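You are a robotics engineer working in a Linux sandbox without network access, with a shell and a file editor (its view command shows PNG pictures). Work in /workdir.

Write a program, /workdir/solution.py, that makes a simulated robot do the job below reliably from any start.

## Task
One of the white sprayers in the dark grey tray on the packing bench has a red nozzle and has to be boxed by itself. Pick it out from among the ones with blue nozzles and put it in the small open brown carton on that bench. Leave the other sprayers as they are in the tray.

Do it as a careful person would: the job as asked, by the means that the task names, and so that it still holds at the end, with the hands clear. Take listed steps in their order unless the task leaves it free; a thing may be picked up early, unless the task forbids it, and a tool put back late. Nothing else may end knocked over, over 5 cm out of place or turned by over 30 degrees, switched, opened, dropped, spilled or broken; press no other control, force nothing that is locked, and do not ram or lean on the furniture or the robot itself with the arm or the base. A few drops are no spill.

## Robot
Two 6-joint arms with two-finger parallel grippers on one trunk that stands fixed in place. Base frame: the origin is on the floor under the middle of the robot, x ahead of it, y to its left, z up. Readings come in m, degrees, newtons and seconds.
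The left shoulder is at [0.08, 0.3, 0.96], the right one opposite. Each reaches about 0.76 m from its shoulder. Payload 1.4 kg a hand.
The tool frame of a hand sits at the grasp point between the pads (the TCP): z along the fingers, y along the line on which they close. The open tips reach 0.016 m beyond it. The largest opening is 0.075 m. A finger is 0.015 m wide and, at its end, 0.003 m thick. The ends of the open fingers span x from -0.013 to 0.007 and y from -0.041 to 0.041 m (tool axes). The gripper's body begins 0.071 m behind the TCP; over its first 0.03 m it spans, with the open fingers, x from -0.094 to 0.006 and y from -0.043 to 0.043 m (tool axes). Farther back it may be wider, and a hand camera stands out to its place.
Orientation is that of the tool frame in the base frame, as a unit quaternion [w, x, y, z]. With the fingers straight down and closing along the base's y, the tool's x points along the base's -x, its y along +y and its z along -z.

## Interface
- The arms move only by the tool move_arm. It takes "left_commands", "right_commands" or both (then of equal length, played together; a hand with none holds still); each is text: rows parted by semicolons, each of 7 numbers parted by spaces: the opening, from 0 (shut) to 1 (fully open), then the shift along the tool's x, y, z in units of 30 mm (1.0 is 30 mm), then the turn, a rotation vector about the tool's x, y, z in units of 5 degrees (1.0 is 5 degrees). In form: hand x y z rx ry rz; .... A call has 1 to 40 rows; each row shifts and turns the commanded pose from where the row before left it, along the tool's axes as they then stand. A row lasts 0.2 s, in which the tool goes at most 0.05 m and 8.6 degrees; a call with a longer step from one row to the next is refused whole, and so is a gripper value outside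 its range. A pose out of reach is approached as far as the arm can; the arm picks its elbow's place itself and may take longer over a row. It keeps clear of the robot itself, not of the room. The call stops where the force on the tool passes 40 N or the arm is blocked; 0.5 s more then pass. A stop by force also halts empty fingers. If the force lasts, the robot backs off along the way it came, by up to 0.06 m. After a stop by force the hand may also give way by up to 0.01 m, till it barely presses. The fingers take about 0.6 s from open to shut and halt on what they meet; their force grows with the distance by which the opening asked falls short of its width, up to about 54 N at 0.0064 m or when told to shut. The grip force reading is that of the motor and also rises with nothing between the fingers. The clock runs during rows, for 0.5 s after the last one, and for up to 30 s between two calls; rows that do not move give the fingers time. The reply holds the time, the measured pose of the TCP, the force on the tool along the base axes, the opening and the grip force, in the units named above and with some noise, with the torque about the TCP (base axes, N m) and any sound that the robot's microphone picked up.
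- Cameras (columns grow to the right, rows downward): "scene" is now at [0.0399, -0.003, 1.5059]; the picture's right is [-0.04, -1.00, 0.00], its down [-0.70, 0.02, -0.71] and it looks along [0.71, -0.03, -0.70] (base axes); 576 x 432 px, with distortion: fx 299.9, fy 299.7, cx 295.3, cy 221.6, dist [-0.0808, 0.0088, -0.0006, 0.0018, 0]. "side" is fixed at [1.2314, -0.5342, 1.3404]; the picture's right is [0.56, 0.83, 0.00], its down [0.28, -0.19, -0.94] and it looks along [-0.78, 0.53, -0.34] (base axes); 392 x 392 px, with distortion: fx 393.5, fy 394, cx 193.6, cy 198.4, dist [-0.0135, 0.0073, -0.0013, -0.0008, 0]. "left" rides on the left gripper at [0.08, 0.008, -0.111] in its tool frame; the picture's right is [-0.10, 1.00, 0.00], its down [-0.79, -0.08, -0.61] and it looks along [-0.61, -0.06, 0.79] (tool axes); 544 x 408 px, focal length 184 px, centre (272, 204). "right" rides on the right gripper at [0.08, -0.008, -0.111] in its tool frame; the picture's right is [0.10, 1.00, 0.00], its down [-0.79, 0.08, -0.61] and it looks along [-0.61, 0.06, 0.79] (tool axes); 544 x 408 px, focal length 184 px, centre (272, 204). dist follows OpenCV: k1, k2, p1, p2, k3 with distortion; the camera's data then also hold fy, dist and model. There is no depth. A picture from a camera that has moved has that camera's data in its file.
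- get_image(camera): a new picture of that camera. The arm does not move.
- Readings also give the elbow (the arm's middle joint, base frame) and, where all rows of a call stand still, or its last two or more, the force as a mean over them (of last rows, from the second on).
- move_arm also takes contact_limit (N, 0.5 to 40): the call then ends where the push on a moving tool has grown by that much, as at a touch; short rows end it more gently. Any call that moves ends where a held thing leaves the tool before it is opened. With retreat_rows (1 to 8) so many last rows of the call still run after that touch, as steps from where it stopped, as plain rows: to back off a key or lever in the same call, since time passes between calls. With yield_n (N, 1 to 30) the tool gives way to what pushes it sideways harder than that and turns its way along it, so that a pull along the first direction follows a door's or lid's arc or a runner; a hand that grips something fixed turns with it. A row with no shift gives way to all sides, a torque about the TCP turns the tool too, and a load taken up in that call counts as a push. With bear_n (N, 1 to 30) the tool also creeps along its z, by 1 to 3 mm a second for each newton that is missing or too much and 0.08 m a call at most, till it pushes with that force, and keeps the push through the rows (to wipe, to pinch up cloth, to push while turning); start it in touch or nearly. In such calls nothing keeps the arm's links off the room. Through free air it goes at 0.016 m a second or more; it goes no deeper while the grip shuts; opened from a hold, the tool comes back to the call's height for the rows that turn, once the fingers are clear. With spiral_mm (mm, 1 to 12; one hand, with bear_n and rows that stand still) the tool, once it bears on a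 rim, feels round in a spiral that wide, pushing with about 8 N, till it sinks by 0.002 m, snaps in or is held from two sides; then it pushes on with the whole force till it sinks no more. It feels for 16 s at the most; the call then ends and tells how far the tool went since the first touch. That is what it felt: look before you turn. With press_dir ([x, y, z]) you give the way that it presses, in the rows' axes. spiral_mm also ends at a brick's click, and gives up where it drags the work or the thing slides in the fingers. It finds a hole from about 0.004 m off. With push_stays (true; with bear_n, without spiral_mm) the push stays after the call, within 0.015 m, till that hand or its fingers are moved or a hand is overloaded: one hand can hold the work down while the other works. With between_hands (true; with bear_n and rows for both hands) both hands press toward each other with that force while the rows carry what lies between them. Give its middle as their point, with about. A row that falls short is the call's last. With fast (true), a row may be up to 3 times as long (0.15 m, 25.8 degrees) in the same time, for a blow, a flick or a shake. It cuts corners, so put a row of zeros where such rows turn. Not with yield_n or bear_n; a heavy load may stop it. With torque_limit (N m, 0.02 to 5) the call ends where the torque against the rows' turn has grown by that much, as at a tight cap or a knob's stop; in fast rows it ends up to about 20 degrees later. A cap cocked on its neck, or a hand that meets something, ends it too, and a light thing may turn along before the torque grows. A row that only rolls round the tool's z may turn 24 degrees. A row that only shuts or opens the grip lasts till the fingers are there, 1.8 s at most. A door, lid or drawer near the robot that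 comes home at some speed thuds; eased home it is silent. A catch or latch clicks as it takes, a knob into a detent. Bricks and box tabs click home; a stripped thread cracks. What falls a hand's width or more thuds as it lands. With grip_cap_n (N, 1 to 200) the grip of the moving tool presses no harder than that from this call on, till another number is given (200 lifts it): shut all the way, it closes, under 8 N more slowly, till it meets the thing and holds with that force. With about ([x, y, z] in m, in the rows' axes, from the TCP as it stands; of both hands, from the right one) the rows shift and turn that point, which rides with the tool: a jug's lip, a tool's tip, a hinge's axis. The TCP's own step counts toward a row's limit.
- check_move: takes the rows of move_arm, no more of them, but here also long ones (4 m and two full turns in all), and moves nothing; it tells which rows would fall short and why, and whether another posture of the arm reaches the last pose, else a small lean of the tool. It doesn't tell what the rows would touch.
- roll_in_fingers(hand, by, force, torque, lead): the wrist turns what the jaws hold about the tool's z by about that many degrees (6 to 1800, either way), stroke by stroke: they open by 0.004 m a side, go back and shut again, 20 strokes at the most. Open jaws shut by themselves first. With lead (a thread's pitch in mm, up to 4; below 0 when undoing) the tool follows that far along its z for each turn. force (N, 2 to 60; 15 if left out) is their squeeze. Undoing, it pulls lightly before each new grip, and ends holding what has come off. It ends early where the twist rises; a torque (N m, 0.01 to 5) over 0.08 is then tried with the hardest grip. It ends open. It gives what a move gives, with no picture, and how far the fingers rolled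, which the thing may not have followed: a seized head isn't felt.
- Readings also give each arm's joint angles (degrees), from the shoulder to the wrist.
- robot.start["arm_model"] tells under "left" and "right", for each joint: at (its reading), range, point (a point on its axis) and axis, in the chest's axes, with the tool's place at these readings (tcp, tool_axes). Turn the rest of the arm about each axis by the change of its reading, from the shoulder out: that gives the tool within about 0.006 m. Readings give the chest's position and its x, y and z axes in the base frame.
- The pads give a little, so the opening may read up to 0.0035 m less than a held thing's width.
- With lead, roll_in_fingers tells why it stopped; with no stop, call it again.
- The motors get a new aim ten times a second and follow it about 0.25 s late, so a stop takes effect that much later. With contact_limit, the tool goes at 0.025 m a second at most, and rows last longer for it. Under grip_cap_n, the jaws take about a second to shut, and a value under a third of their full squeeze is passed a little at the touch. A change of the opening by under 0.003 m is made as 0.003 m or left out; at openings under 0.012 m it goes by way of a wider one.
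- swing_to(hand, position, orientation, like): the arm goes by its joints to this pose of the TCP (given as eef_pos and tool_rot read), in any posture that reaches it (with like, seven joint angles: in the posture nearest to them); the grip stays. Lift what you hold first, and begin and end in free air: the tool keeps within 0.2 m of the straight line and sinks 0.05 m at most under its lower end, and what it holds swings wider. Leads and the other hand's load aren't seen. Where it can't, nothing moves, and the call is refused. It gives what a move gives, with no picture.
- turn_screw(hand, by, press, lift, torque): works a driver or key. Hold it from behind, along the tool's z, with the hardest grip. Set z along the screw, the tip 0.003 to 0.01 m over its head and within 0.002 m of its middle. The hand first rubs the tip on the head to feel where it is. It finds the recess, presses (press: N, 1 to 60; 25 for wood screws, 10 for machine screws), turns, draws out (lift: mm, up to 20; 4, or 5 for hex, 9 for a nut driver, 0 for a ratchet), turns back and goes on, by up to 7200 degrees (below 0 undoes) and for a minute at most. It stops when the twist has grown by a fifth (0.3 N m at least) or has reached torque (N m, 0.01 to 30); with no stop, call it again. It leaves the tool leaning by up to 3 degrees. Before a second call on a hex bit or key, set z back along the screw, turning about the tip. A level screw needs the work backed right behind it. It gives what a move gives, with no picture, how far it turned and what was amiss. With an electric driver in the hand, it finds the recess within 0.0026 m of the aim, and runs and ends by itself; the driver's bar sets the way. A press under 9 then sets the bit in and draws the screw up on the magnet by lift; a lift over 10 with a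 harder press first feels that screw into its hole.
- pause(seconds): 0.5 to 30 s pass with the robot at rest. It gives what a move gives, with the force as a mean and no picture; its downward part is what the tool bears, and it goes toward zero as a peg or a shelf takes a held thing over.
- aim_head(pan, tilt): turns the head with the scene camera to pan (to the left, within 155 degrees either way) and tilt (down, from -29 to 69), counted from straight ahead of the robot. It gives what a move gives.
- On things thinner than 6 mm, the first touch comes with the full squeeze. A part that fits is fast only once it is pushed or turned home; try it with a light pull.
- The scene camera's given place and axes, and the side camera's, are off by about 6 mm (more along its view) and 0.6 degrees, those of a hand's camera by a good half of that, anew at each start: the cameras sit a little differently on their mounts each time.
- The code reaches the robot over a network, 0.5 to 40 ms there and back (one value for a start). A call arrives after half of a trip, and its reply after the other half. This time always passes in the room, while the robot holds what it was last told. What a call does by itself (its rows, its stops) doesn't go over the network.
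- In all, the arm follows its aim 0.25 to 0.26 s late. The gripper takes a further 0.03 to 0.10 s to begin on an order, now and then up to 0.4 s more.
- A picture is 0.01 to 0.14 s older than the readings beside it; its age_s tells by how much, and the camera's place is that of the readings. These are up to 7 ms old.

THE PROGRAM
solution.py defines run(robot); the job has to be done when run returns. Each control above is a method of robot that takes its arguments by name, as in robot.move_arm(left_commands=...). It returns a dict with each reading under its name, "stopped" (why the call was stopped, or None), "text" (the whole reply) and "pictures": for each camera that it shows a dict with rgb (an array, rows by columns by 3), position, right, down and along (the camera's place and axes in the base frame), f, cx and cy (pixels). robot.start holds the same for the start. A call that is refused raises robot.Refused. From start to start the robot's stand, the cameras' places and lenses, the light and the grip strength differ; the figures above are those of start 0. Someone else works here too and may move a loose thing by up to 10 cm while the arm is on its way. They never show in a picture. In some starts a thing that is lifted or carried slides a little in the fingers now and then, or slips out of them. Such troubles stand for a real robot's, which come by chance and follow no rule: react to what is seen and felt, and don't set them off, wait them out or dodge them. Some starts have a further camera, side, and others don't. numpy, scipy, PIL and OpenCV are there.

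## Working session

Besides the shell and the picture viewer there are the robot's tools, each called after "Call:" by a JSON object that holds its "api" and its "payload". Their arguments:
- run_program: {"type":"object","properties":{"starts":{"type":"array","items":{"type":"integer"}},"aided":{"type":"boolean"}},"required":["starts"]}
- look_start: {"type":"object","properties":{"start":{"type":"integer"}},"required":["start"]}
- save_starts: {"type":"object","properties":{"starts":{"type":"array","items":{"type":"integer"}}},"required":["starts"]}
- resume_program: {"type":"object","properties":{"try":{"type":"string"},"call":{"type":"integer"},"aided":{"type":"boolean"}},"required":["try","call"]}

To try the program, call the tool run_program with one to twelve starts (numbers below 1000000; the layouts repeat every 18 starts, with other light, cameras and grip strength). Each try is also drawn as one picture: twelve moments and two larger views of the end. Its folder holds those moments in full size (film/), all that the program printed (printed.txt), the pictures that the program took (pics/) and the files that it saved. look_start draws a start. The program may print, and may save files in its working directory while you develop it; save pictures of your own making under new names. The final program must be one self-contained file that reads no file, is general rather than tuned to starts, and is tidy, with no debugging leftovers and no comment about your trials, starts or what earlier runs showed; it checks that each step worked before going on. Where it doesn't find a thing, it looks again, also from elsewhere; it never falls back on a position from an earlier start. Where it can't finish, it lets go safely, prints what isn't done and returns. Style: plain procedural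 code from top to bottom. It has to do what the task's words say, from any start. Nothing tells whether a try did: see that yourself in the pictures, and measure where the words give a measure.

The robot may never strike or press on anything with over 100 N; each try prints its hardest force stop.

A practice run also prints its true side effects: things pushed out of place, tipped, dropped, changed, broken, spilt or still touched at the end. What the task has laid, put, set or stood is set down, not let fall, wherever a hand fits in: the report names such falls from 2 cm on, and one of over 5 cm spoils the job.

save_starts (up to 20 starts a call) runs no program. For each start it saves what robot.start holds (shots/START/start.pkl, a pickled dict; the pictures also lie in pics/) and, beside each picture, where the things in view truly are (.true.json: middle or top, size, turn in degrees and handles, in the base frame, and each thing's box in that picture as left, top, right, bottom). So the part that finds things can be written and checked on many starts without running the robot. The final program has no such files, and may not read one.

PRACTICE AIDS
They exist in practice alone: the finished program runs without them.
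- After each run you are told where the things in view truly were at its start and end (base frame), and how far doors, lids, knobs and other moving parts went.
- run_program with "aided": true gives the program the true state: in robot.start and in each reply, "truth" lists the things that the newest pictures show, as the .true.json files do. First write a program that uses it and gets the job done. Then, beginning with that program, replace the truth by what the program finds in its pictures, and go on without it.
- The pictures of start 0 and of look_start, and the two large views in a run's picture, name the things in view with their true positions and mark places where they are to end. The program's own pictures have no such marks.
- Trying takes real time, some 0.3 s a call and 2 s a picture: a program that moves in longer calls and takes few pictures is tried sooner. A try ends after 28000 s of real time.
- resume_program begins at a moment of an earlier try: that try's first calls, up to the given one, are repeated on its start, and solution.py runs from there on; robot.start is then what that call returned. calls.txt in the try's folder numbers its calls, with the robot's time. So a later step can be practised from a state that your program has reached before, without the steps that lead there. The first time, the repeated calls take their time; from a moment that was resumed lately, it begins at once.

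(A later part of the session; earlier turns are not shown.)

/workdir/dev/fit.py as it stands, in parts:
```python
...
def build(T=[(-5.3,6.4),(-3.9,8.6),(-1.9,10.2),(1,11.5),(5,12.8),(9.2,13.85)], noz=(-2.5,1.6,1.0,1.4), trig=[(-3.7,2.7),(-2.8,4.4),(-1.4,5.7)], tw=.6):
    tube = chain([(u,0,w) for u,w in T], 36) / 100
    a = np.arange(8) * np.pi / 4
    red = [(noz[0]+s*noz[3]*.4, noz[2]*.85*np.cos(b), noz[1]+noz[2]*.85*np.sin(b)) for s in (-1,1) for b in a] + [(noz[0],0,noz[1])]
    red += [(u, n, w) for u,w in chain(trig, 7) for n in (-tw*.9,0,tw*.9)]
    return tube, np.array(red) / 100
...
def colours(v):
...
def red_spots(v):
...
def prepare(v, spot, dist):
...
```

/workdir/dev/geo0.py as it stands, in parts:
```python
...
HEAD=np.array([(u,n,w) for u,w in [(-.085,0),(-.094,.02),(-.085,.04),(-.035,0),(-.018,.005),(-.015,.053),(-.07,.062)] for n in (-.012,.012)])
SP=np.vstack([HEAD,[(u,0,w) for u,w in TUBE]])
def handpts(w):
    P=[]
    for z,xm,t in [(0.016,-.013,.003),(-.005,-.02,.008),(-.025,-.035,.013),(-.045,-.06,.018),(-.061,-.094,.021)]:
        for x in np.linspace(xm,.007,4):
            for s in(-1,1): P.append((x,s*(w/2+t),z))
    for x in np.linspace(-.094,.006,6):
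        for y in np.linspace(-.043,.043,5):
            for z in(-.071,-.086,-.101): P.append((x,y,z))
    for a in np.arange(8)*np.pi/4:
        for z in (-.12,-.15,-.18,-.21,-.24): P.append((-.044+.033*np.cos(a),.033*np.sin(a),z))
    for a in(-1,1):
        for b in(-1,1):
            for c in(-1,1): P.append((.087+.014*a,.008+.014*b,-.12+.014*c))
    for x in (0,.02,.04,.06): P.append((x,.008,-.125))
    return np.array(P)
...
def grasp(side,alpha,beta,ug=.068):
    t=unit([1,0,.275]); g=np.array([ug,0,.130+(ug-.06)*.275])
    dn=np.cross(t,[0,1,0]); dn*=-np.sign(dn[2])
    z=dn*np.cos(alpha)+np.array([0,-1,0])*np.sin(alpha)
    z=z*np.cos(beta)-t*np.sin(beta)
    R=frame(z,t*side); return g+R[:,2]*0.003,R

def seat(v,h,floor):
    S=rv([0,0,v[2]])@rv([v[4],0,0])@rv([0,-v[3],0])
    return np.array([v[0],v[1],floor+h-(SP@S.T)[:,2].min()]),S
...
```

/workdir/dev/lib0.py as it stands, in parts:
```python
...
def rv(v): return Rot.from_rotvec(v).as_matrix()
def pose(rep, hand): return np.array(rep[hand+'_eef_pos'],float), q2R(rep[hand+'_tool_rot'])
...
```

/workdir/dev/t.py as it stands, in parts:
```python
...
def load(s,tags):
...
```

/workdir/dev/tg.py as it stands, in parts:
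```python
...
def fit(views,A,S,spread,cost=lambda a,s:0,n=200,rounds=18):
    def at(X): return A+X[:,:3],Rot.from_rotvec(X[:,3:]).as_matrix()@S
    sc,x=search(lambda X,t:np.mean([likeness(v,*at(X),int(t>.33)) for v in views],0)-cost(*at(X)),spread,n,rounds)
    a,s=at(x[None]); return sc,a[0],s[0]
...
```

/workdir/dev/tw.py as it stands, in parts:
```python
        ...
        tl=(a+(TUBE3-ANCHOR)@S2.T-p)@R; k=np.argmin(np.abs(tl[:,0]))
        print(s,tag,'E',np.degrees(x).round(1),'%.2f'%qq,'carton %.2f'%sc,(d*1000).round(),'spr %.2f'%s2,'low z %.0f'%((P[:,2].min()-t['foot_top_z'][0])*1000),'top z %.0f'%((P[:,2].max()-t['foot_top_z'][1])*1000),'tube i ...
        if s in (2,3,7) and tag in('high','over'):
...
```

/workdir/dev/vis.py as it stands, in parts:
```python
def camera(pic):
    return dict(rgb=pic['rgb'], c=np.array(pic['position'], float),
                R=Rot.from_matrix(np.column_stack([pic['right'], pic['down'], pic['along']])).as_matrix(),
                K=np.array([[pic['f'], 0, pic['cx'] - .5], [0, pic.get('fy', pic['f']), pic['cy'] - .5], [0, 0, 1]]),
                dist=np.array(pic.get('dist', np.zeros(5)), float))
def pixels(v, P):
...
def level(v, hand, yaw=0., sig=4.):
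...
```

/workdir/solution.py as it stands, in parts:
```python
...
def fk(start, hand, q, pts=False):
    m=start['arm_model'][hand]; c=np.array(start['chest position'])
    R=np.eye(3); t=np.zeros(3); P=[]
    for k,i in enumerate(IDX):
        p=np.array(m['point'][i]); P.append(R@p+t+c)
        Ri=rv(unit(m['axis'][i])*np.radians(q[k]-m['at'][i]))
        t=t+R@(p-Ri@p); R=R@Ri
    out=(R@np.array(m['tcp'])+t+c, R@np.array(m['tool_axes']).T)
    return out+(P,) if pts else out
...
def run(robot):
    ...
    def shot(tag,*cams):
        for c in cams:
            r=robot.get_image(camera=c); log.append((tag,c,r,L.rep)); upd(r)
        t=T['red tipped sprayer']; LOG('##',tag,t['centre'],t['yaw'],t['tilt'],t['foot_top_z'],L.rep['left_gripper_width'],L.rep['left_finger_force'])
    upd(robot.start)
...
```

View /workdir/v/a.png

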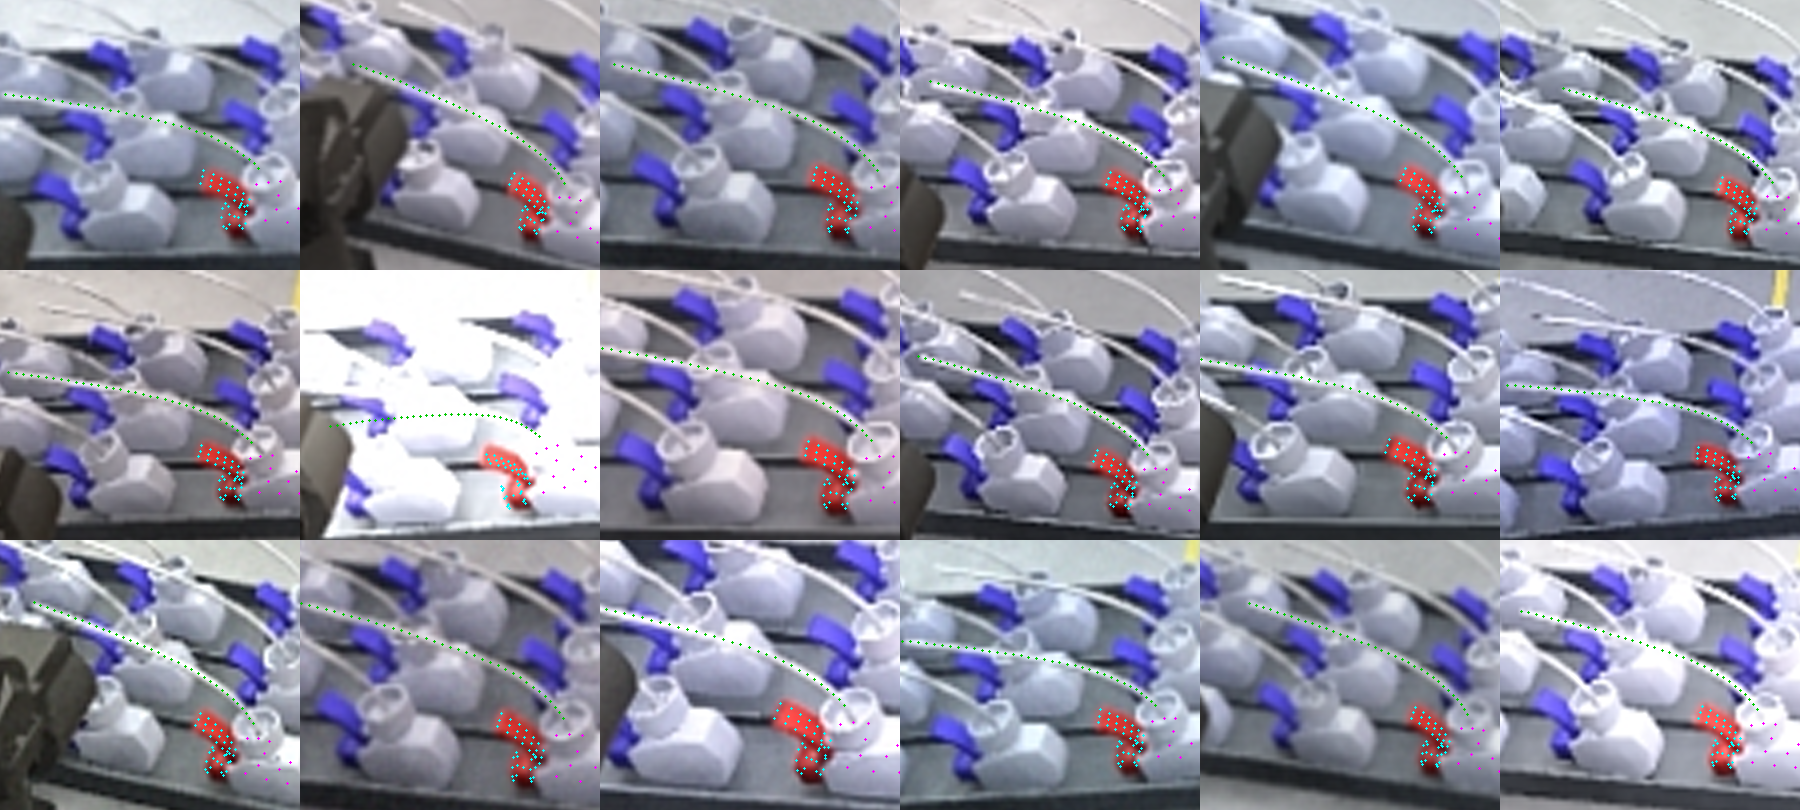

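```bash
cd /workdir/dev; cat > th.py <<'E'
exec(open('tg.py').read().split("ims=[]\nfor s in range(18)")[0])
g,G=grasp(-1,np.radians(70),np.radians(30))
BODY=np.vstack([HEAD,TUBE3]); C0=np.array([0,0,.07])
for s in (1,2,3,4,6,7,8,9,11,12):
    log=pickle.load(open(f'../runs/004_start{s}/log.pkl','rb'))
    V,A0,S0=load(s,['look2','pre','at'])
    sc,a0,R0=fit(V,A0,S0,[.008]*3+[.02,.02,.06],lambda a,s:(1-s[:,2,2])*60,300,22)
    d0=a0+R0@(C0-ANCHOR)-A0-S0@(C0-ANCHOR)
    v=V[-1]; p,R=v['pose']; E=rv(v['E']); p=v['c']+E@(p-v['c']); R=E@R
    a1,S1=R.T@(a0-p),R.T@R0
    print(s,'d0',(d0*1000).round(),'grip in tool',((a1+S1@(g-ANCHOR))*1000).round())
    T={}
    for tag,cam,r,m in log:
        for t in r['truth']: T[t['name']]=t
        if cam!='left' or tag not in('lift','high','over','down'): continue
        v=colours(camera(r['pictures']['left'])); x,qq,n=level(v,1); v['R']=rv(x)@v['R']; E=rv(x)
        p,R=pose(m,'left'); p=v['c']+E@(p-v['c']); R=E@R
        S=R@S1; A=p+R@a1
        sp=min(red_spots(v),key=lambda p:np.linalg.norm(p.mean(0)-pixels(v,A)))
        prepare(v,sp,np.linalg.norm(A-v['c']))
        g0=(A+S@(g-ANCHOR)-p)@R*[1,0,1]
        def cost(a,s_):
            q=(a+s_@(g-ANCHOR)-p)@R-g0
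            w=Rot.from_matrix(s_@S.T).as_rotvec()@R
            return ((q/[.03,.01,.015])**2).sum(1)+((w/[1.5,.6,.6])**2).sum(1)
        s2,a,S2=fit([v],A,S,[.006]*3+[.06]*3,cost,300,22)
        P=a+(BODY-ANCHOR)@S2.T
        t=T['red tipped sprayer']
        print('   ',tag,'spr %.2f'%s2,'low %.0f'%((P[:,2].min()-t['foot_top_z'][0]-d0[2])*1000),'top %.0f'%((P[:,2].max()-t['foot_top_z'][1]-d0[2])*1000),'ctr',((a+S2@(C0-ANCHOR)-t['centre']-d0)*1000).round(),'grip',((a+S2@(g-ANCHOR)-p)@R*1000).round(),'rot',np.degrees(Rot.from_matrix(S.T@S2).as_rotvec()).round(),'tilt %.0f %d'%(np.degrees(np.arccos(S2[2,2])),t['tilt']),'yaw %.0f %d'%(np.degrees(np.arctan2(S2[1,0],S2[0,0])),t['yaw']+180))
E
python3 th.py
```

```text
1 d0 [-3. -1. -0.] grip in tool [-1. -1. -1.]
    lift spr 1.96 low 3 top -5 ctr [-0. -0.  0.] grip [ 1.  2. -0.] rot [ 1.  1. -1.] tilt 2 2 yaw 91 93
    high spr 1.94 low 0 top -3 ctr [ 1.  0. -0.] grip [ 2.  2. -0.] rot [ 1.  1. -0.] tilt 0 1 yaw 92 93
    over spr 1.93 low 20 top -25 ctr [-2. -1.  4.] grip [ 1.  2. -1.] rot [-1.  1. -1.] tilt 17 15 yaw 64 66
    down spr 1.96 low 11 top 4 ctr [-2. -3.  7.] grip [-0.  3. -0.] rot [ 0.  2. -1.] tilt 15 16 yaw 80 82
2 d0 [-3.  4. -4.] grip in tool [-3. -5.  2.]
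    lift spr 1.96 low 2 top -7 ctr [ 2. -2. -0.] grip [-3.  1.  2.] rot [2. 1. 3.] tilt 3 2 yaw 93 95
    high spr 2.02 low -0 top -6 ctr [ 3. -3. -2.] grip [-1.  1.  3.] rot [-1.  0.  1.] tilt 3 1 yaw 91 95
    over spr 1.99 low 13 top -10 ctr [ 3. -6.  7.] grip [-3.  1.  2.] rot [2. 1. 2.] tilt 36 36 yaw 67 70
    down spr 0.72 low 8 top 2 ctr [-13.   1.   4.] grip [2. 2. 3.] rot [13.  4. -5.] tilt 33 38 yaw 58 70
3 d0 [ 9. -4. -8.] grip in tool [-5.  4. 17.]
    lift spr 1.91 low 9 top -9 ctr [-4.  3.  3.] grip [-5.  1. 17.] rot [4. 3. 1.] tilt 5 5 yaw 91 93
    high spr 1.99 low 5 top -5 ctr [-3.  3.  1.] grip [-3.  0. 18.] rot [1. 2. 0.] tilt 2 3 yaw 91 93
    over spr 2.01 low 21 top -24 ctr [-1. -0.  5.] grip [-4.  1. 18.] rot [1. 3. 0.] tilt 21 18 yaw 66 68
    down spr 1.76 low 12 top 3 ctr [2. 2. 9.] grip [-5.  0. 17.] rot [-5.  2.  2.] tilt 22 18 yaw 80 81
4 d0 [ 6. -6. -6.] grip in tool [ 0.  1. 17.]
    lift spr 1.80 low 9 top -8 ctr [-0.  3.  4.] grip [-1. -1. 16.] rot [7. 4. 3.] tilt 9 10 yaw 92 98
    high spr 1.90 low 6 top -7 ctr [-1.  1.  2.] grip [ 1. -1. 17.] rot [10.  3.  5.] tilt 11 9 yaw 95 98
    over spr 1.68 low 25 top -31 ctr [-2.  8.  4.] grip [-2. -1. 16.] rot [7. 4. 0.] tilt 13 10 yaw 62 71
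    down spr 1.89 low 9 top -2 ctr [-5.  6.  4.] grip [-0. -1. 17.] rot [13.  3.  6.] tilt 18 16 yaw 86 88
6 d0 [ 6. -0.  1.] grip in tool [-1. -0. 10.]
    lift spr 1.81 low 5 top -4 ctr [-3.  3.  3.] grip [-4. -0.  9.] rot [ 4.  2. -0.] tilt 5 2 yaw 92 93
    high spr 1.97 low 0 top -3 ctr [ 1.  1. -0.] grip [-1.  0. 12.] rot [4. 1. 3.] tilt 3 2 yaw 95 94
    over spr 1.93 low 14 top -28 ctr [-1.  2. -2.] grip [-1. -1. 10.] rot [3. 1. 1.] tilt 20 19 yaw 69 70
    down spr 1.80 low 1 top -7 ctr [ 5.  0. -2.] grip [ 2. -1. 10.] rot [-4. -0.  2.] tilt 23 19 yaw 83 83
7 d0 [-7.  4.  1.] grip in tool [-2. -3. -1.]
    lift spr 1.93 low 5 top -4 ctr [0. 2. 3.] grip [-4.  1. -2.] rot [ 1.  2. -2.] tilt 2 2 yaw 89 93
    high spr 1.90 low -2 top -2 ctr [ 2. -1. -1.] grip [1. 0. 0.] rot [ 1. -0. -0.] tilt 1 1 yaw 90 93
    over spr 2.01 low 15 top -24 ctr [ 0. -3.  1.] grip [1. 1. 0.] rot [ 1. -0.  1.] tilt 15 15 yaw 66 66
    down spr 1.96 low 4 top 3 ctr [ 4. -5.  3.] grip [3. 1. 0.] rot [-1. -1.  0.] tilt 18 16 yaw 80 81
8 d0 [10. -1. -2.] grip in tool [-4. -2. 14.]
    lift spr 1.90 low 1 top -2 ctr [-1.  1.  1.] grip [-4.  2. 13.] rot [4. 1. 0.] tilt 5 2 yaw 92 92
    high spr 1.98 low 1 top -2 ctr [ 2.  0. -0.] grip [-2.  1. 14.] rot [ 0.  0. -2.] tilt 0 1 yaw 89 92
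    over spr 1.93 low 6 top -3 ctr [-2. -5.  5.] grip [ 1.  1. 14.] rot [-0. -1. -1.] tilt 37 36 yaw 66 67
    down spr 0.70 low 3 top -2 ctr [-19.   5.  -1.] grip [ 3.  0. 14.] rot [13. -1. -4.] tilt 36 39 yaw 63 68
9 d0 [ -6.  -8. -16.] grip in tool [7. 5. 8.]
    lift spr 1.74 low 15 top -18 ctr [-4.  6.  3.] grip [6. 0. 8.] rot [8. 7. 4.] tilt 11 18 yaw 96 105
    high spr 1.60 low 10 top -15 ctr [-3.  3.  1.] grip [12. -0.  9.] rot [6. 4. 3.] tilt 6 16 yaw 95 105
    over spr 1.61 low 32 top -43 ctr [-0.  6.  3.] grip [6. 2. 8.] rot [15.  7.  8.] tilt 15 14 yaw 74 79
    down spr 1.73 low 10 top 4 ctr [-2.  8.  7.] grip [9. 1. 9.] rot [11.  6.  7.] tilt 13 13 yaw 86 93
11 d0 [ 8. -3. -1.] grip in tool [-1.  3. 15.]
    lift spr 1.88 low 4 top -6 ctr [-2.  1.  2.] grip [-0. -0. 15.] rot [7. 2. 3.] tilt 8 5 yaw 94 94
    high spr 1.98 low 3 top -5 ctr [-1.  3.  2.] grip [-0. -0. 15.] rot [ 3.  2. -0.] tilt 3 2 yaw 91 92
    over spr 1.86 low 4 top -16 ctr [-1.  4. -1.] grip [ 1.  0. 15.] rot [ 4.  2. -1.] tilt 32 32 yaw 64 67
    down spr 0.81 low 2 top -7 ctr [-16.  10.  -3.] grip [ 3.  0. 15.] rot [11.  3. -3.] tilt 32 35 yaw 63 70
12 d0 [-3.  5.  1.] grip in tool [-5. -0.  2.]
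    lift spr 1.89 low 1 top -3 ctr [ 1. -0. -0.] grip [-2.  1.  2.] rot [ 1. -0.  1.] tilt 2 2 yaw 91 92
    high spr 1.93 low -2 top -0 ctr [ 2. -1. -0.] grip [-2.  1.  2.] rot [-1. -0. -2.] tilt 2 0 yaw 89 92
    over spr 1.93 low 13 top -26 ctr [ 2.  2. -1.] grip [0. 1. 2.] rot [-1. -1. -1.] tilt 16 16 yaw 64 66
    down spr 1.89 low 6 top 2 ctr [1. 3. 4.] grip [-4.  2.  2.] rot [ 1.  0. -1.] tilt 16 16 yaw 79 82
```

```bash
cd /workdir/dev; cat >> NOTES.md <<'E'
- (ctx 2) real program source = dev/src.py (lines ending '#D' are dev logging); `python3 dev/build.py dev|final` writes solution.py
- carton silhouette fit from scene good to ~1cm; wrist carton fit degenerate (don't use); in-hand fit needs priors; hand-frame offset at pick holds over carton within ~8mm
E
cat > build.py <<'E'
import sys,re,os
here=os.path.dirname(os.path.abspath(__file__))
s=open(here+'/src.py').read()
if sys.argv[1]=='final':
    s=''.join(l for l in s.splitlines(True) if not l.rstrip().endswith('#D'))
else:
    s+='\n'+open(here+'/devhook.py').read()
    for f in sys.argv[2:]: s+='\n'+open(here+'/'+f).read()
open(here+'/../solution.py','w').write(s)
compile(s,'solution.py','exec'); print(len(s.splitlines()),'lines')
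E
cat > devhook.py <<'E'
import pickle, time
np.set_printoptions(precision=4, suppress=True, linewidth=200)
def LOG(*a): print(*a, file=open('log.txt', 'a'))
def mm(v): return (np.asarray(v) * 1000).round().astype(int).tolist()
def deg(R): return np.degrees(Rotation.from_matrix(R).as_rotvec()).round(1).tolist()
def ypr(R): return np.degrees(Rotation.from_matrix(R).as_euler('ZYX')).round(1).tolist()
class Tap:
    def __init__(s, r): s.r = r; s.log = [('start', {}, r.start)]; s.start = r.start; s.Refused = r.Refused
    def __getattr__(s, k):
        def call(**kw):
            rep = getattr(s.r, k)(**kw); s.log.append((k, kw, rep))
            for t in rep.get('truth', []):
                if t['name'].startswith('red tip'): LOG('   TRUE', t['centre'], t['yaw'] + 180, t['tilt'])
            if k == 'get_image': LOG('  #%d' % (len(s.log) - 1), kw['camera'])
            return rep
        return call
_run = run
def run(robot):
    tap = Tap(robot); t = time.process_time()
    try: _run(tap)
    finally:
        pickle.dump(tap.log, open('log.pkl', 'wb')); LOG('cpu', time.process_time() - t)
E
cat > src.py <<'E'
"""Take the sprayer with the red nozzle out of the tray and stand it in the small open carton.

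The left hand pinches the sprayer by the end of its dip tube, which keeps the hand clear of the
other sprayers and of the carton's rim. A pose is a pair (position, rotation matrix), in metres
and in the base frame. Things are found by fitting their shapes to the pictures.
"""
import cv2
import numpy as np
from scipy.interpolate import CubicSpline
from scipy.optimize import least_squares
from scipy.spatial.transform import Rotation

UP = np.array([0., 0., 1.])


# ---------------------------------------------------------------- geometry

def unit(v):
    v = np.asarray(v, float)
    return v / np.linalg.norm(v, axis=-1, keepdims=True)


def turn(rotvec):
    return Rotation.from_rotvec(rotvec).as_matrix()


def rotvec(R):
    return Rotation.from_matrix(R).as_rotvec()


def frame(z, x):
    """The rotation with this z axis whose x axis is nearest to x."""
    z = unit(z)
    x = unit(x - z * np.dot(x, z))
    return np.column_stack([x, np.cross(z, x), z])


def put(pose, points):
    """Points of a body at its pose, or at each of a stack of poses."""
    return pose[0][..., None, :] + points @ np.swapaxes(pose[1], -1, -2)


def chain(a, b):
    return a[0] + a[1] @ b[0], a[1] @ b[1]


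def inverse(a):
    return -a[0] @ a[1], a[1].T


def shifted(pose, shift):
    return pose[0] + shift, pose[1]


def curve(points, count):
    along = np.r_[0, np.cumsum(np.linalg.norm(np.diff(points, axis=0), axis=1))]
    return CubicSpline(along, points)(np.linspace(0, along[-1], count))


def climb(score, spread, count=250, rounds=20):
    """Maximise score(samples, share of rounds done) about zero by the cross-entropy method."""
    rng = np.random.default_rng(0)
    mean, cov = np.zeros(len(spread)), np.diag(np.square(spread))
    for i in range(rounds):
        samples = np.vstack([mean, rng.multivariate_normal(mean, cov, count)])
        scores = score(samples, i / rounds)
        top = np.argsort(-scores)[:count // 8]
        steps = samples[top] - mean
        mean, cov = samples[top].mean(0), .35 * cov + .65 * steps.T @ steps / len(top)
    return scores[top[0]], samples[top[0]]


# ---------------------------------------------------------------- shapes

# The sprayer standing on its head. The origin is the middle of its red parts, x is toward the tube's end.
TUBE = curve([(-2.7, 0, 3.2), (-1.3, 0, 5.4), (.7, 0, 7), (3.6, 0, 8.3), (7.6, 0, 9.6), (11.8, 0, 10.7)], 36) / 100
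RED = np.array([(x, .85 * np.cos(a), .85 * np.sin(a) - 1.6) for x in (-.5, .7) for a in np.arange(8) * np.pi / 4]
               + [(x, y, z) for x, _, z in curve([(-1.1, 0, -.5), (-.2, 0, 1.2), (1.2, 0, 2.5)], 7)
                  for y in (-.55, 0, .55)]) / 100
WHITE = np.array([(x, 0, z) for x, z in [(-1.9, -2.2), (-3.4, -2.4), (-4.9, -2.4), (-5.9, -1.4), (-4.4, -1), (-2.9, -1),
                                         (-5.2, 0), (-3.4, .4), (-3, 1.8), (-3.8, 1.8), (-2.2, 1.6)]]) / 100
HEAD = np.array([(x, y, z) for x, z in [(-5.9, -3.2), (-6.8, -1.2), (-5.9, .8), (-.9, -3.2), (.8, -2.7), (1.1, 2.1), (-4.4, 3)]
                 for y in (-1.2, 1.2)]) / 100
SPRAYER = np.vstack([HEAD, TUBE[::5]])
HEEL = np.array([-.059, 0, -.032])
PINCH = np.array([.092, 0, .1001])
PINCH_AXIS = unit([1, 0, .265])
RESTING = [(np.eye(3), .036), (turn([np.pi / 2, 0, 0]), .014), (turn([-np.pi / 2, 0, 0]), .014)]

# The carton. The origin is on the bench under its middle; its four flaps hang outward.
HALF = np.array([.13, .165])
WALL, FLOOR, RIM = .008, .006, .152
FLAP_OUT, FLAP_DOWN = .047, .116
MOUTH = np.array([(x * HALF[0], y * HALF[1], RIM) for x in np.linspace(-.85, .85, 5) for y in np.linspace(-.85, .85, 6)])


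def carton_edges():
    """Points on the edges of the flaps, and the way the edge runs at each."""
    points, ways = [], []
    for k, side in [(0, -1), (0, 1), (1, -1), (1, 1)]:
        out, along = np.eye(3)[k] * side, np.eye(3)[1 - k] * (HALF[1 - k] - .002)
        hinge, hang = out * (HALF[k] + .002) + UP * (RIM - .002), out * FLAP_OUT - UP * FLAP_DOWN
        for t in np.linspace(-.95, .95, 16):
            points += [hinge + along * t, hinge + hang + along * t]
            ways += [along, along]
        for t in np.linspace(.1, .95, 7):
            points += [hinge + hang * t - along, hinge + hang * t + along]
            ways += [hang, hang]
    return np.array(points), unit(ways)


EDGES, EDGE_WAYS = carton_edges()

# The left arm and hand.
MAX_OPENING, RELEASE_OPENING = .075, .03
CAMERA = np.array([.08, .008, -.111])
SHOULDER = np.array([.06, .3, .96])


def hand_points(opening):
    """Points on the fingers, the gripper's body, the wrist and the camera, in the tool frame."""
    fingers = [(x, side * (opening / 2 + thick), z) for side in (-1, 1)
               for z, back, thick in [(.016, -.013, .003), (-.005, -.02, .008), (-.025, -.035, .013),
                                      (-.045, -.06, .018), (-.061, -.094, .021)] for x in np.linspace(back, .007, 4)]
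    body = [(x, y, z) for x in np.linspace(-.094, .006, 6) for y in np.linspace(-.043, .043, 5) for z in (-.071, -.101)]
    wrist = [(-.044 + .033 * np.cos(a), .033 * np.sin(a), z)
             for a in np.arange(8) * np.pi / 4 for z in np.linspace(-.12, -.24, 5)]
    camera = [(.087 + x, .008 + y, -.12 + z) for x in (-.014, .014) for y in (-.014, .014) for z in (-.014, .014)]
    return np.array(fingers + body + wrist + camera + [(x, .008, -.125) for x in (.02, .04, .06)])


HAND = hand_points(RELEASE_OPENING)


def reach_margin(tool):
    """How far a tool pose lies within the arm's stretch and the wrist's roll (4 mm to a degree)."""
    position, R = tool
    wrist = position + R @ [-.0436, 0, -.1666]
    out = unit((wrist - SHOULDER) * [1, 1, 0])
    side = np.cross(UP, out)
    link = unit(R[:, 2] - side * (R[:, 2] @ side))
    stretch = np.linalg.norm(wrist - .0738 * link - SHOULDER - .02 * out)
    level = np.cross(side, link)
    roll = np.degrees(np.arctan2(R[:, 0] @ np.cross(R[:, 2], level), R[:, 0] @ level))
    return min(.516 - stretch, stretch - .2, (116 - abs(roll)) * .004)


def from_walls(carton, points):
    """How far points lie outside the carton's walls, and how far above its rim."""
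    local = (points - carton[0]) @ carton[1]
    return (np.abs(local[:, :2]) - HALF).max(1), local[:, 2] - RIM


def room_inside(carton, points):
    """The least clearance of points that have to be within the carton or above it."""
    out, above = from_walls(carton, points)
    within, above = -out - WALL, above + .5 * np.maximum(out, 0)
    return (np.hypot(np.maximum(within, 0), np.maximum(above, 0)) + np.minimum(np.maximum(within, above), 0)).min()


def room_outside(carton, points):
    """The least clearance of points that have to be outside the carton and its flaps."""
    out, above = from_walls(carton, points)
    return np.maximum(out - np.clip(-.42 * above, 0, FLAP_OUT), above).min()


def is_inside(carton, sprayer):
    out, above = from_walls(carton, sprayer[0][None])
    return out[0] < -WALL and above[0] < 0


# ---------------------------------------------------------------- pictures

def pixels(view, points):
    d = (points - view['eye']) @ view['axes']
    depth = np.maximum(d[..., 2], .01)
    x, y = d[..., 0] / depth, d[..., 1] / depth
    k1, k2, p1, p2, k3 = view['dist']
    r = np.minimum(x * x + y * y, 3)
    s = 1 + r * (k1 + r * (k2 + r * k3))
    bent = np.stack([x * s + 2 * p1 * x * y + p2 * (r + 2 * x * x), y * s + p1 * (r + 2 * y * y) + 2 * p2 * x * y], -1)
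    return bent * np.diag(view['K'])[:2] + view['K'][:2, 2]


def rays(view, uv):
    xy = cv2.undistortPoints(np.asarray(uv, float).reshape(-1, 1, 2), view['K'], view['dist'])[:, 0]
    return unit(np.c_[xy, np.ones(len(xy))] @ view['axes'].T)


def at_height(view, uv, z):
    ray = rays(view, uv)[0]
    return view['eye'] + ray * (z - view['eye'][2]) / min(ray[2], -1e-3)


def lookup(image, uv, layer=0):
    """Interpolated values of an image (or of one of a stack), and whether each place is in it."""
    h, w = image.shape[-2:]
    x, y = np.clip(uv[..., 0], 0, w - 1.001), np.clip(uv[..., 1], 0, h - 1.001)
    fx, fy, flat = x % 1, y % 1, image.ravel()
    n = (layer * h + y.astype(int)) * w + x.astype(int)
    values = (flat[n] * (1 - fx) + flat[n + 1] * fx) * (1 - fy) + (flat[n + w] * (1 - fx) + flat[n + w + 1] * fx) * fy
    return values, (x == uv[..., 0]) & (y == uv[..., 1])


def make_view(picture):
    """A picture's camera, and maps of how red, brown and colourless its pixels are."""
    rgb = picture['rgb'].astype(np.float32)
    bright = rgb.mean(2)
    plain = (np.ptp(rgb, axis=2) < .3 * bright) & (bright > 50) & (bright < 235)
    gain = bright[plain].mean() / rgb[plain].mean(0) if plain.sum() > 1000 else np.ones(3, np.float32)
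    r, g, b = cv2.split(cv2.GaussianBlur(np.minimum(rgb * gain, 255 * gain.min()), (0, 0), .6))
    grey, strongest = np.minimum(np.minimum(r, g), b), np.maximum(r, b)
    return dict(
        rgb=picture['rgb'], eye=np.array(picture['position'], float), grey=grey,
        axes=frame(picture['along'], np.array(picture['right'], float)),
        K=np.array([[picture['f'], 0, picture['cx'] - .5], [0, picture.get('fy', picture['f']), picture['cy'] - .5], [0, 0, 1]]),
        dist=np.array(picture.get('dist', np.zeros(5)), float),
        red=np.clip(((r - np.maximum(g, b) - 1.5 * np.maximum(g - b, 0)) / (r + 25) - .12) / .25, 0, 1),
        brown=np.clip(((np.minimum(r, g) - b) / (g + 60) - .05) / .17, 0, 1) * (r > .97 * g) * (g - b > .3 * (r - b)),
        plain=np.clip((.45 - (strongest - grey) / (strongest + 20)) / .2, 0, 1))


def square_up(view, room, tilts, yaws, skip=lambda uv: False):
    """The small turn of a camera that lines the picture's straight edges up with the room's axes.

    tilts and yaws are the angles to try, in degrees. Returns None if the edges do not tell."""
    lines = cv2.createLineSegmentDetector().detect(cv2.cvtColor(view['rgb'], cv2.COLOR_RGB2GRAY))[0]
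    if lines is None:
        return None
    ends = lines.reshape(-1, 2, 2).astype(float)
    length = np.linalg.norm(ends[:, 0] - ends[:, 1], axis=1)
    keep = (length > 14) & np.logical_not(skip(ends.mean(1)))
    if keep.sum() < 20:
        return None
    normals, weight = unit(np.cross(rays(view, ends[keep, 0]), rays(view, ends[keep, 1]))), np.minimum(length[keep], 80)

    def misfit(x):
        return np.abs(normals @ np.swapaxes(turn(x), -1, -2) @ room).min(-1)

    grid = np.radians(np.stack(np.meshgrid(tilts, tilts, yaws), -1).reshape(-1, 3))
    doubt = np.radians([max(tilts), max(tilts), max(yaws)]) / 2
    x = grid[np.argmax(np.exp(-(misfit(grid) / .018) ** 2) @ weight / weight.sum() - .01 * ((grid / doubt) ** 2).sum(1))]
    for slack in (.015, .008, .008):
        trust = np.sqrt(weight / 30) / (1 + (misfit(x) / slack) ** 2) / .01
        x = least_squares(lambda y: np.r_[trust * misfit(y), y / doubt], x).x
    LOG('  square', np.degrees(x).round(1), '%.2f' % (np.exp(-(misfit(x) / .012) ** 2) @ weight / weight.sum()), len(weight))  #D
    return x if np.exp(-(misfit(x) / .012) ** 2) @ weight > .28 * weight.sum() else None


def head_view(job):
    """A picture from the head, set level. It also tells which way the room's edges run."""
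    view = make_view(job['robot'].get_image(camera='scene')['pictures']['scene'])
    x = square_up(view, np.eye(3), np.linspace(-1.5, 1.5, 5), np.arange(-45, 46))
    if x is not None:
        job['room'] = turn(-x[2] * UP)
        view['axes'] = job['room'] @ turn(x) @ view['axes']
    return view


def hand_view(job):
    """A picture from the hand, set level. It also tells how far the hand's reading is turned from the truth."""
    view = make_view(job['robot'].get_image(camera='left')['pictures']['left'])
    angles = np.arange(-9, 10)
    x = square_up(view, job['room'], angles, angles, lambda uv: (uv[:, 1] > 175) & (np.abs(uv[:, 0] - 283) < 145))
    if x is not None:
        job['sag'] = turn(x)
    view['axes'] = job['sag'] @ view['axes']
    return view


# ---------------------------------------------------------------- finding the carton

def carton_likeness(view, places, blur):
    """For rows of x, y, z and yaw: how well the carton's outline follows the brown in the picture."""
    poses = places[:, :3], turn(places[:, 3:] * UP)
    edge, mouth = pixels(view, put(poses, EDGES)), pixels(view, put(poses, MOUTH))
    across = unit((pixels(view, put(poses, EDGES + .002 * EDGE_WAYS)) - edge + 1e-9)[..., ::-1] * [1, -1])
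    across *= blur * np.sign(((edge - mouth.mean(1)[:, None]) * across).sum(2))[..., None]
    brown = cv2.GaussianBlur(view['brown'], (0, 0), .6 * blur)
    (inner, inner_seen), (outer, outer_seen) = lookup(brown, edge - across), lookup(brown, edge + across)
    return ((inner - outer) * inner_seen * outer_seen).mean(1) + .3 * lookup(brown, mouth)[0].mean(1)


def fit_carton(view, place, spread):
    score, step = climb(lambda x, done: carton_likeness(view, place + x, 6 if done < .25 else 3 if done < .5 else 1.5), spread)
    place = place + step
    LOG('  carton %.2f' % score, mm(place[:3]), np.degrees(place[3]).round(1))  #D
    return (place[:3], turn(place[3] * UP)) if score > .38 else None


def spot_carton(job, view):
    """The carton's pose, searched for all over the space before the robot."""
    yaw = rotvec(job['room'])[2]
    places = np.array([(x, y, z, yaw) for x in np.arange(.4, .9, .025) for y in np.arange(-.5, .5, .025)
                       for z in np.arange(.75, 1, .05)])
    return fit_carton(view, places[np.argmax(carton_likeness(view, places, 8))], [.02, .02, .03, .1])


# ---------------------------------------------------------------- finding the sprayer

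def red_spots(view):
    """The pixels of each patch of red."""
    red = (view['red'] > .5).astype(np.uint8)
    count, labels = cv2.connectedComponents(cv2.dilate(red, np.ones((5, 5), np.uint8)))
    spots = [np.argwhere((labels == k) & (red > 0))[:, ::-1].astype(float) for k in range(1, count)]
    return [spot for spot in spots if len(spot) >= 10]


def pixels_per_metre(view, point):
    offset = point - view['eye']
    return view['K'][0, 0] / np.linalg.norm(offset) / max(unit(offset) @ view['axes'][:, 2], .1) ** .5


def could_be_nozzle(view, spot, point):
    return 1.5e-4 < len(spot) / pixels_per_metre(view, point) ** 2 < 25e-4


def focus(view, spot, point):
    """The view with what a fit needs about one red spot: maps of white, and of thin white lines by direction."""
    scale = pixels_per_metre(view, point) / 1000
    column, row = spot.mean(0).astype(int)
    span = int(60 * scale) + 1
    full_white = np.percentile(view['grey'][max(row - span, 0):row + span, max(column - span, 0):column + span], 90)
    white = np.clip((view['grey'] / max(full_white, 1) - .35) / .25, 0, 1) * view['plain']
    light = cv2.GaussianBlur(np.log(view['grey'] + 20), (0, 0), .6)

    def beside(angle, gap):
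        moves = [np.float32([[1, 0, s * np.cos(angle) - gap * np.sin(angle)], [0, 1, s * np.sin(angle) + gap * np.cos(angle)]])
                 for s in (-2, 0, 2)]
        return sum(cv2.warpAffine(light, m, light.shape[::-1], borderMode=cv2.BORDER_REPLICATE) for m in moves) / 3

    lines = []
    for angle in np.arange(8) * np.pi / 8:
        middle, contrast = beside(angle, 0), 0
        for gap in (max(2, 3 * scale), max(2.5, 6 * scale)):
            a, b = middle - beside(angle, -gap), middle - beside(angle, gap)
            contrast = np.maximum(contrast, np.maximum(np.minimum(a, b), -.4 * np.maximum(a, b)))
        lines.append(np.tanh(contrast / .12) * white)
    blurred = [gain * np.array([cv2.GaussianBlur(m, (0, 0), blur) for m in lines])
               for blur, gain in ((max(1.5, 4 * scale), 2), (max(.7, 1.2 * scale), 1.2))]
    return dict(view, scale=scale, white=white, lines=blurred, spot=spot[np.linspace(0, len(spot) - 1, 30).astype(int)])


def focus_near(view, point, within):
    """The view focused on the red spot that lies within a distance of the line of sight to a point, or None."""
    offset = point - view['eye']
    spots = [spot for spot in red_spots(view) if could_be_nozzle(view, spot, point)]
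    gaps = [np.linalg.norm(rays(view, spot.mean(0))[0] * np.linalg.norm(offset) - offset) for spot in spots]
    LOG('  gaps', mm(sorted(gaps)[:2]))  #D
    return focus(view, spots[np.argmin(gaps)], point) if spots and min(gaps) < within else None


def sprayer_likeness(view, poses, fine):
    """How well the sprayer at each of the poses explains the tube, the red and the white in a focused view."""
    tube = pixels(view, put(poses, np.vstack([TUBE, TUBE[-1] + np.arange(1, 5)[:, None] * .004 * PINCH_AXIS])))
    slope = np.gradient(tube, axis=1)
    layer = np.round(np.arctan2(slope[..., 1], slope[..., 0]) * 8 / np.pi).astype(int) % 8
    line, seen = lookup(view['lines'][fine], tube, layer)
    line = np.where(seen, line, .25)
    red = pixels(view, put(poses, RED))
    redness, red_seen = lookup(view['red'], red)
    gaps = np.sqrt(((red[:, :, None] - view['spot']) ** 2).sum(3).min(1))
    whiteness, white_seen = lookup(view['white'], pixels(view, put(poses, WHITE)))
    return ((line[:, :-4].sum(1) - line[:, -4:].sum(1)) / len(TUBE)
            + .5 * np.where(red_seen, redness, .6).mean(1)
            + .7 * np.exp(-(gaps / (1 + view['scale'] * (4 if fine else 7))) ** 2).mean(1)
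            + .3 * np.where(white_seen, whiteness, .7).mean(1))


def fit_sprayer(views, guess, spread, penalty, **effort):
    """The score and the pose of the best fit near a guess."""
    def near(x):
        return guess[0] + x[..., :3], turn(x[..., 3:]) @ guess[1]

    def score(x, done):
        return np.mean([sprayer_likeness(view, near(x), int(done > .3)) for view in views], 0) - penalty(x)

    best, step = climb(score, spread, **effort)
    return best, near(step)


def fit_resting(views, guess, **effort):
    """Fit a sprayer that rests on something level: it is free to shift and to yaw, and hardly to tilt."""
    return fit_sprayer(views, guess, [.006, .006, .006, .02, .02, .06],
                       lambda x: ((x / [.1, .1, .05, .2, .2, 3]) ** 2).sum(1), **effort)


def search_resting(view, bench):
    """The score and pose of the best fit to a focused view, over all yaws and all ways to rest on the bench."""
    yaws = turn(np.radians(np.arange(0, 360, 4))[:, None] * UP)
    fits = []
    for lie, height in RESTING:
        point = at_height(view, view['spot'].mean(0), bench + height)
        scores = sprayer_likeness(view, (np.tile(point, (len(yaws), 1)), yaws @ lie), 0)
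        peaks = [k for k in np.argsort(-scores) if scores[k] >= max(scores[k - 1], scores[(k + 1) % len(yaws)])]
        fits += [fit_resting([view], (point, yaws[k] @ lie), count=150, rounds=14) for k in peaks[:3]]
    LOG('  search', [('%.2f' % s, mm(p[0]), ypr(p[1])) for s, p in sorted(fits, key=lambda fit: -fit[0])[:3]])  #D
    return max(fits, key=lambda fit: fit[0])


def spot_sprayer(view, bench):
    """The score and pose of the red spot within reach that looks most like the sprayer; a score of 0 if none."""
    fits = [(0, None)]
    for spot in red_spots(view):
        point = at_height(view, spot.mean(0), bench + .03)
        if point[0] > .25 and np.linalg.norm(point - SHOULDER) < .9 and could_be_nozzle(view, spot, point):
            fits.append(search_resting(focus(view, spot, point), bench))
    return max(fits, key=lambda fit: fit[0])


# ---------------------------------------------------------------- moving

def read_tool(reply):
    return np.array(reply['left_eef_pos'], float), Rotation.from_quat(np.roll(reply['left_tool_rot'], -1)).as_matrix()


def about_camera(tool, R):
    return tool[0] + (tool[1] - R @ tool[1]) @ CAMERA, R @ tool[1]


def true_tool(job):
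    """The tool's pose as read, corrected for the turn that the hand's camera has shown."""
    return about_camera(read_tool(job['reply']), job['sag'])


def play(job, aims, step, **limits):
    """Move in straight lines through the commanded poses. False if the arm was stopped."""
    rows = []
    for aim in aims:
        position, R = job['aim']
        spin = rotvec(R.T @ aim[1])
        count = int(max(np.linalg.norm(aim[0] - position) / step, np.degrees(np.linalg.norm(spin)) / 200 / step)) + 1
        for i in range(count):
            shift = (aim[0] - position) @ R @ turn(spin * i / count) / count
            rows.append([job['opening'] / MAX_OPENING, *shift / .03, *np.degrees(spin) / count / 5])
        job['aim'] = aim
    for i in range(0, len(rows), 40):
        text = '; '.join(' '.join(f'{value:.4f}' for value in row) for row in rows[i:i + 40])
        job['reply'] = job['robot'].move_arm(left_commands=text, **limits)
        LOG('move t', job['reply']['time_s'], mm(job['aim'][0]), 'off', mm(read_tool(job['reply'])[0] - job['aim'][0]), deg(read_tool(job['reply'])[1] @ job['aim'][1].T), 'F', job['reply']['left_wrist_force'], 'w', job['reply']['left_gripper_width'], job['reply']['left_finger_force'], 'STOP ' + job['reply']['text'] if job['reply']['stopped'] else '')  #D
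        if job['reply']['stopped']:
            job['aim'] = read_tool(job['reply'])
            return False
    return True


def move(job, *tools, step=.03):
    """Move the tool through true poses. False if the arm was stopped or has not got there."""
    aims = [about_camera(tool, job['sag'].T) for tool in tools]
    return play(job, aims, step) and np.linalg.norm(true_tool(job)[0] - tools[-1][0]) < .03


def settle(job, tool):
    """Take up what the soft joints leave between the tool and a true pose."""
    for _ in range(3):
        short = tool[0] - true_tool(job)[0]
        if np.linalg.norm(short) < .003:
            break
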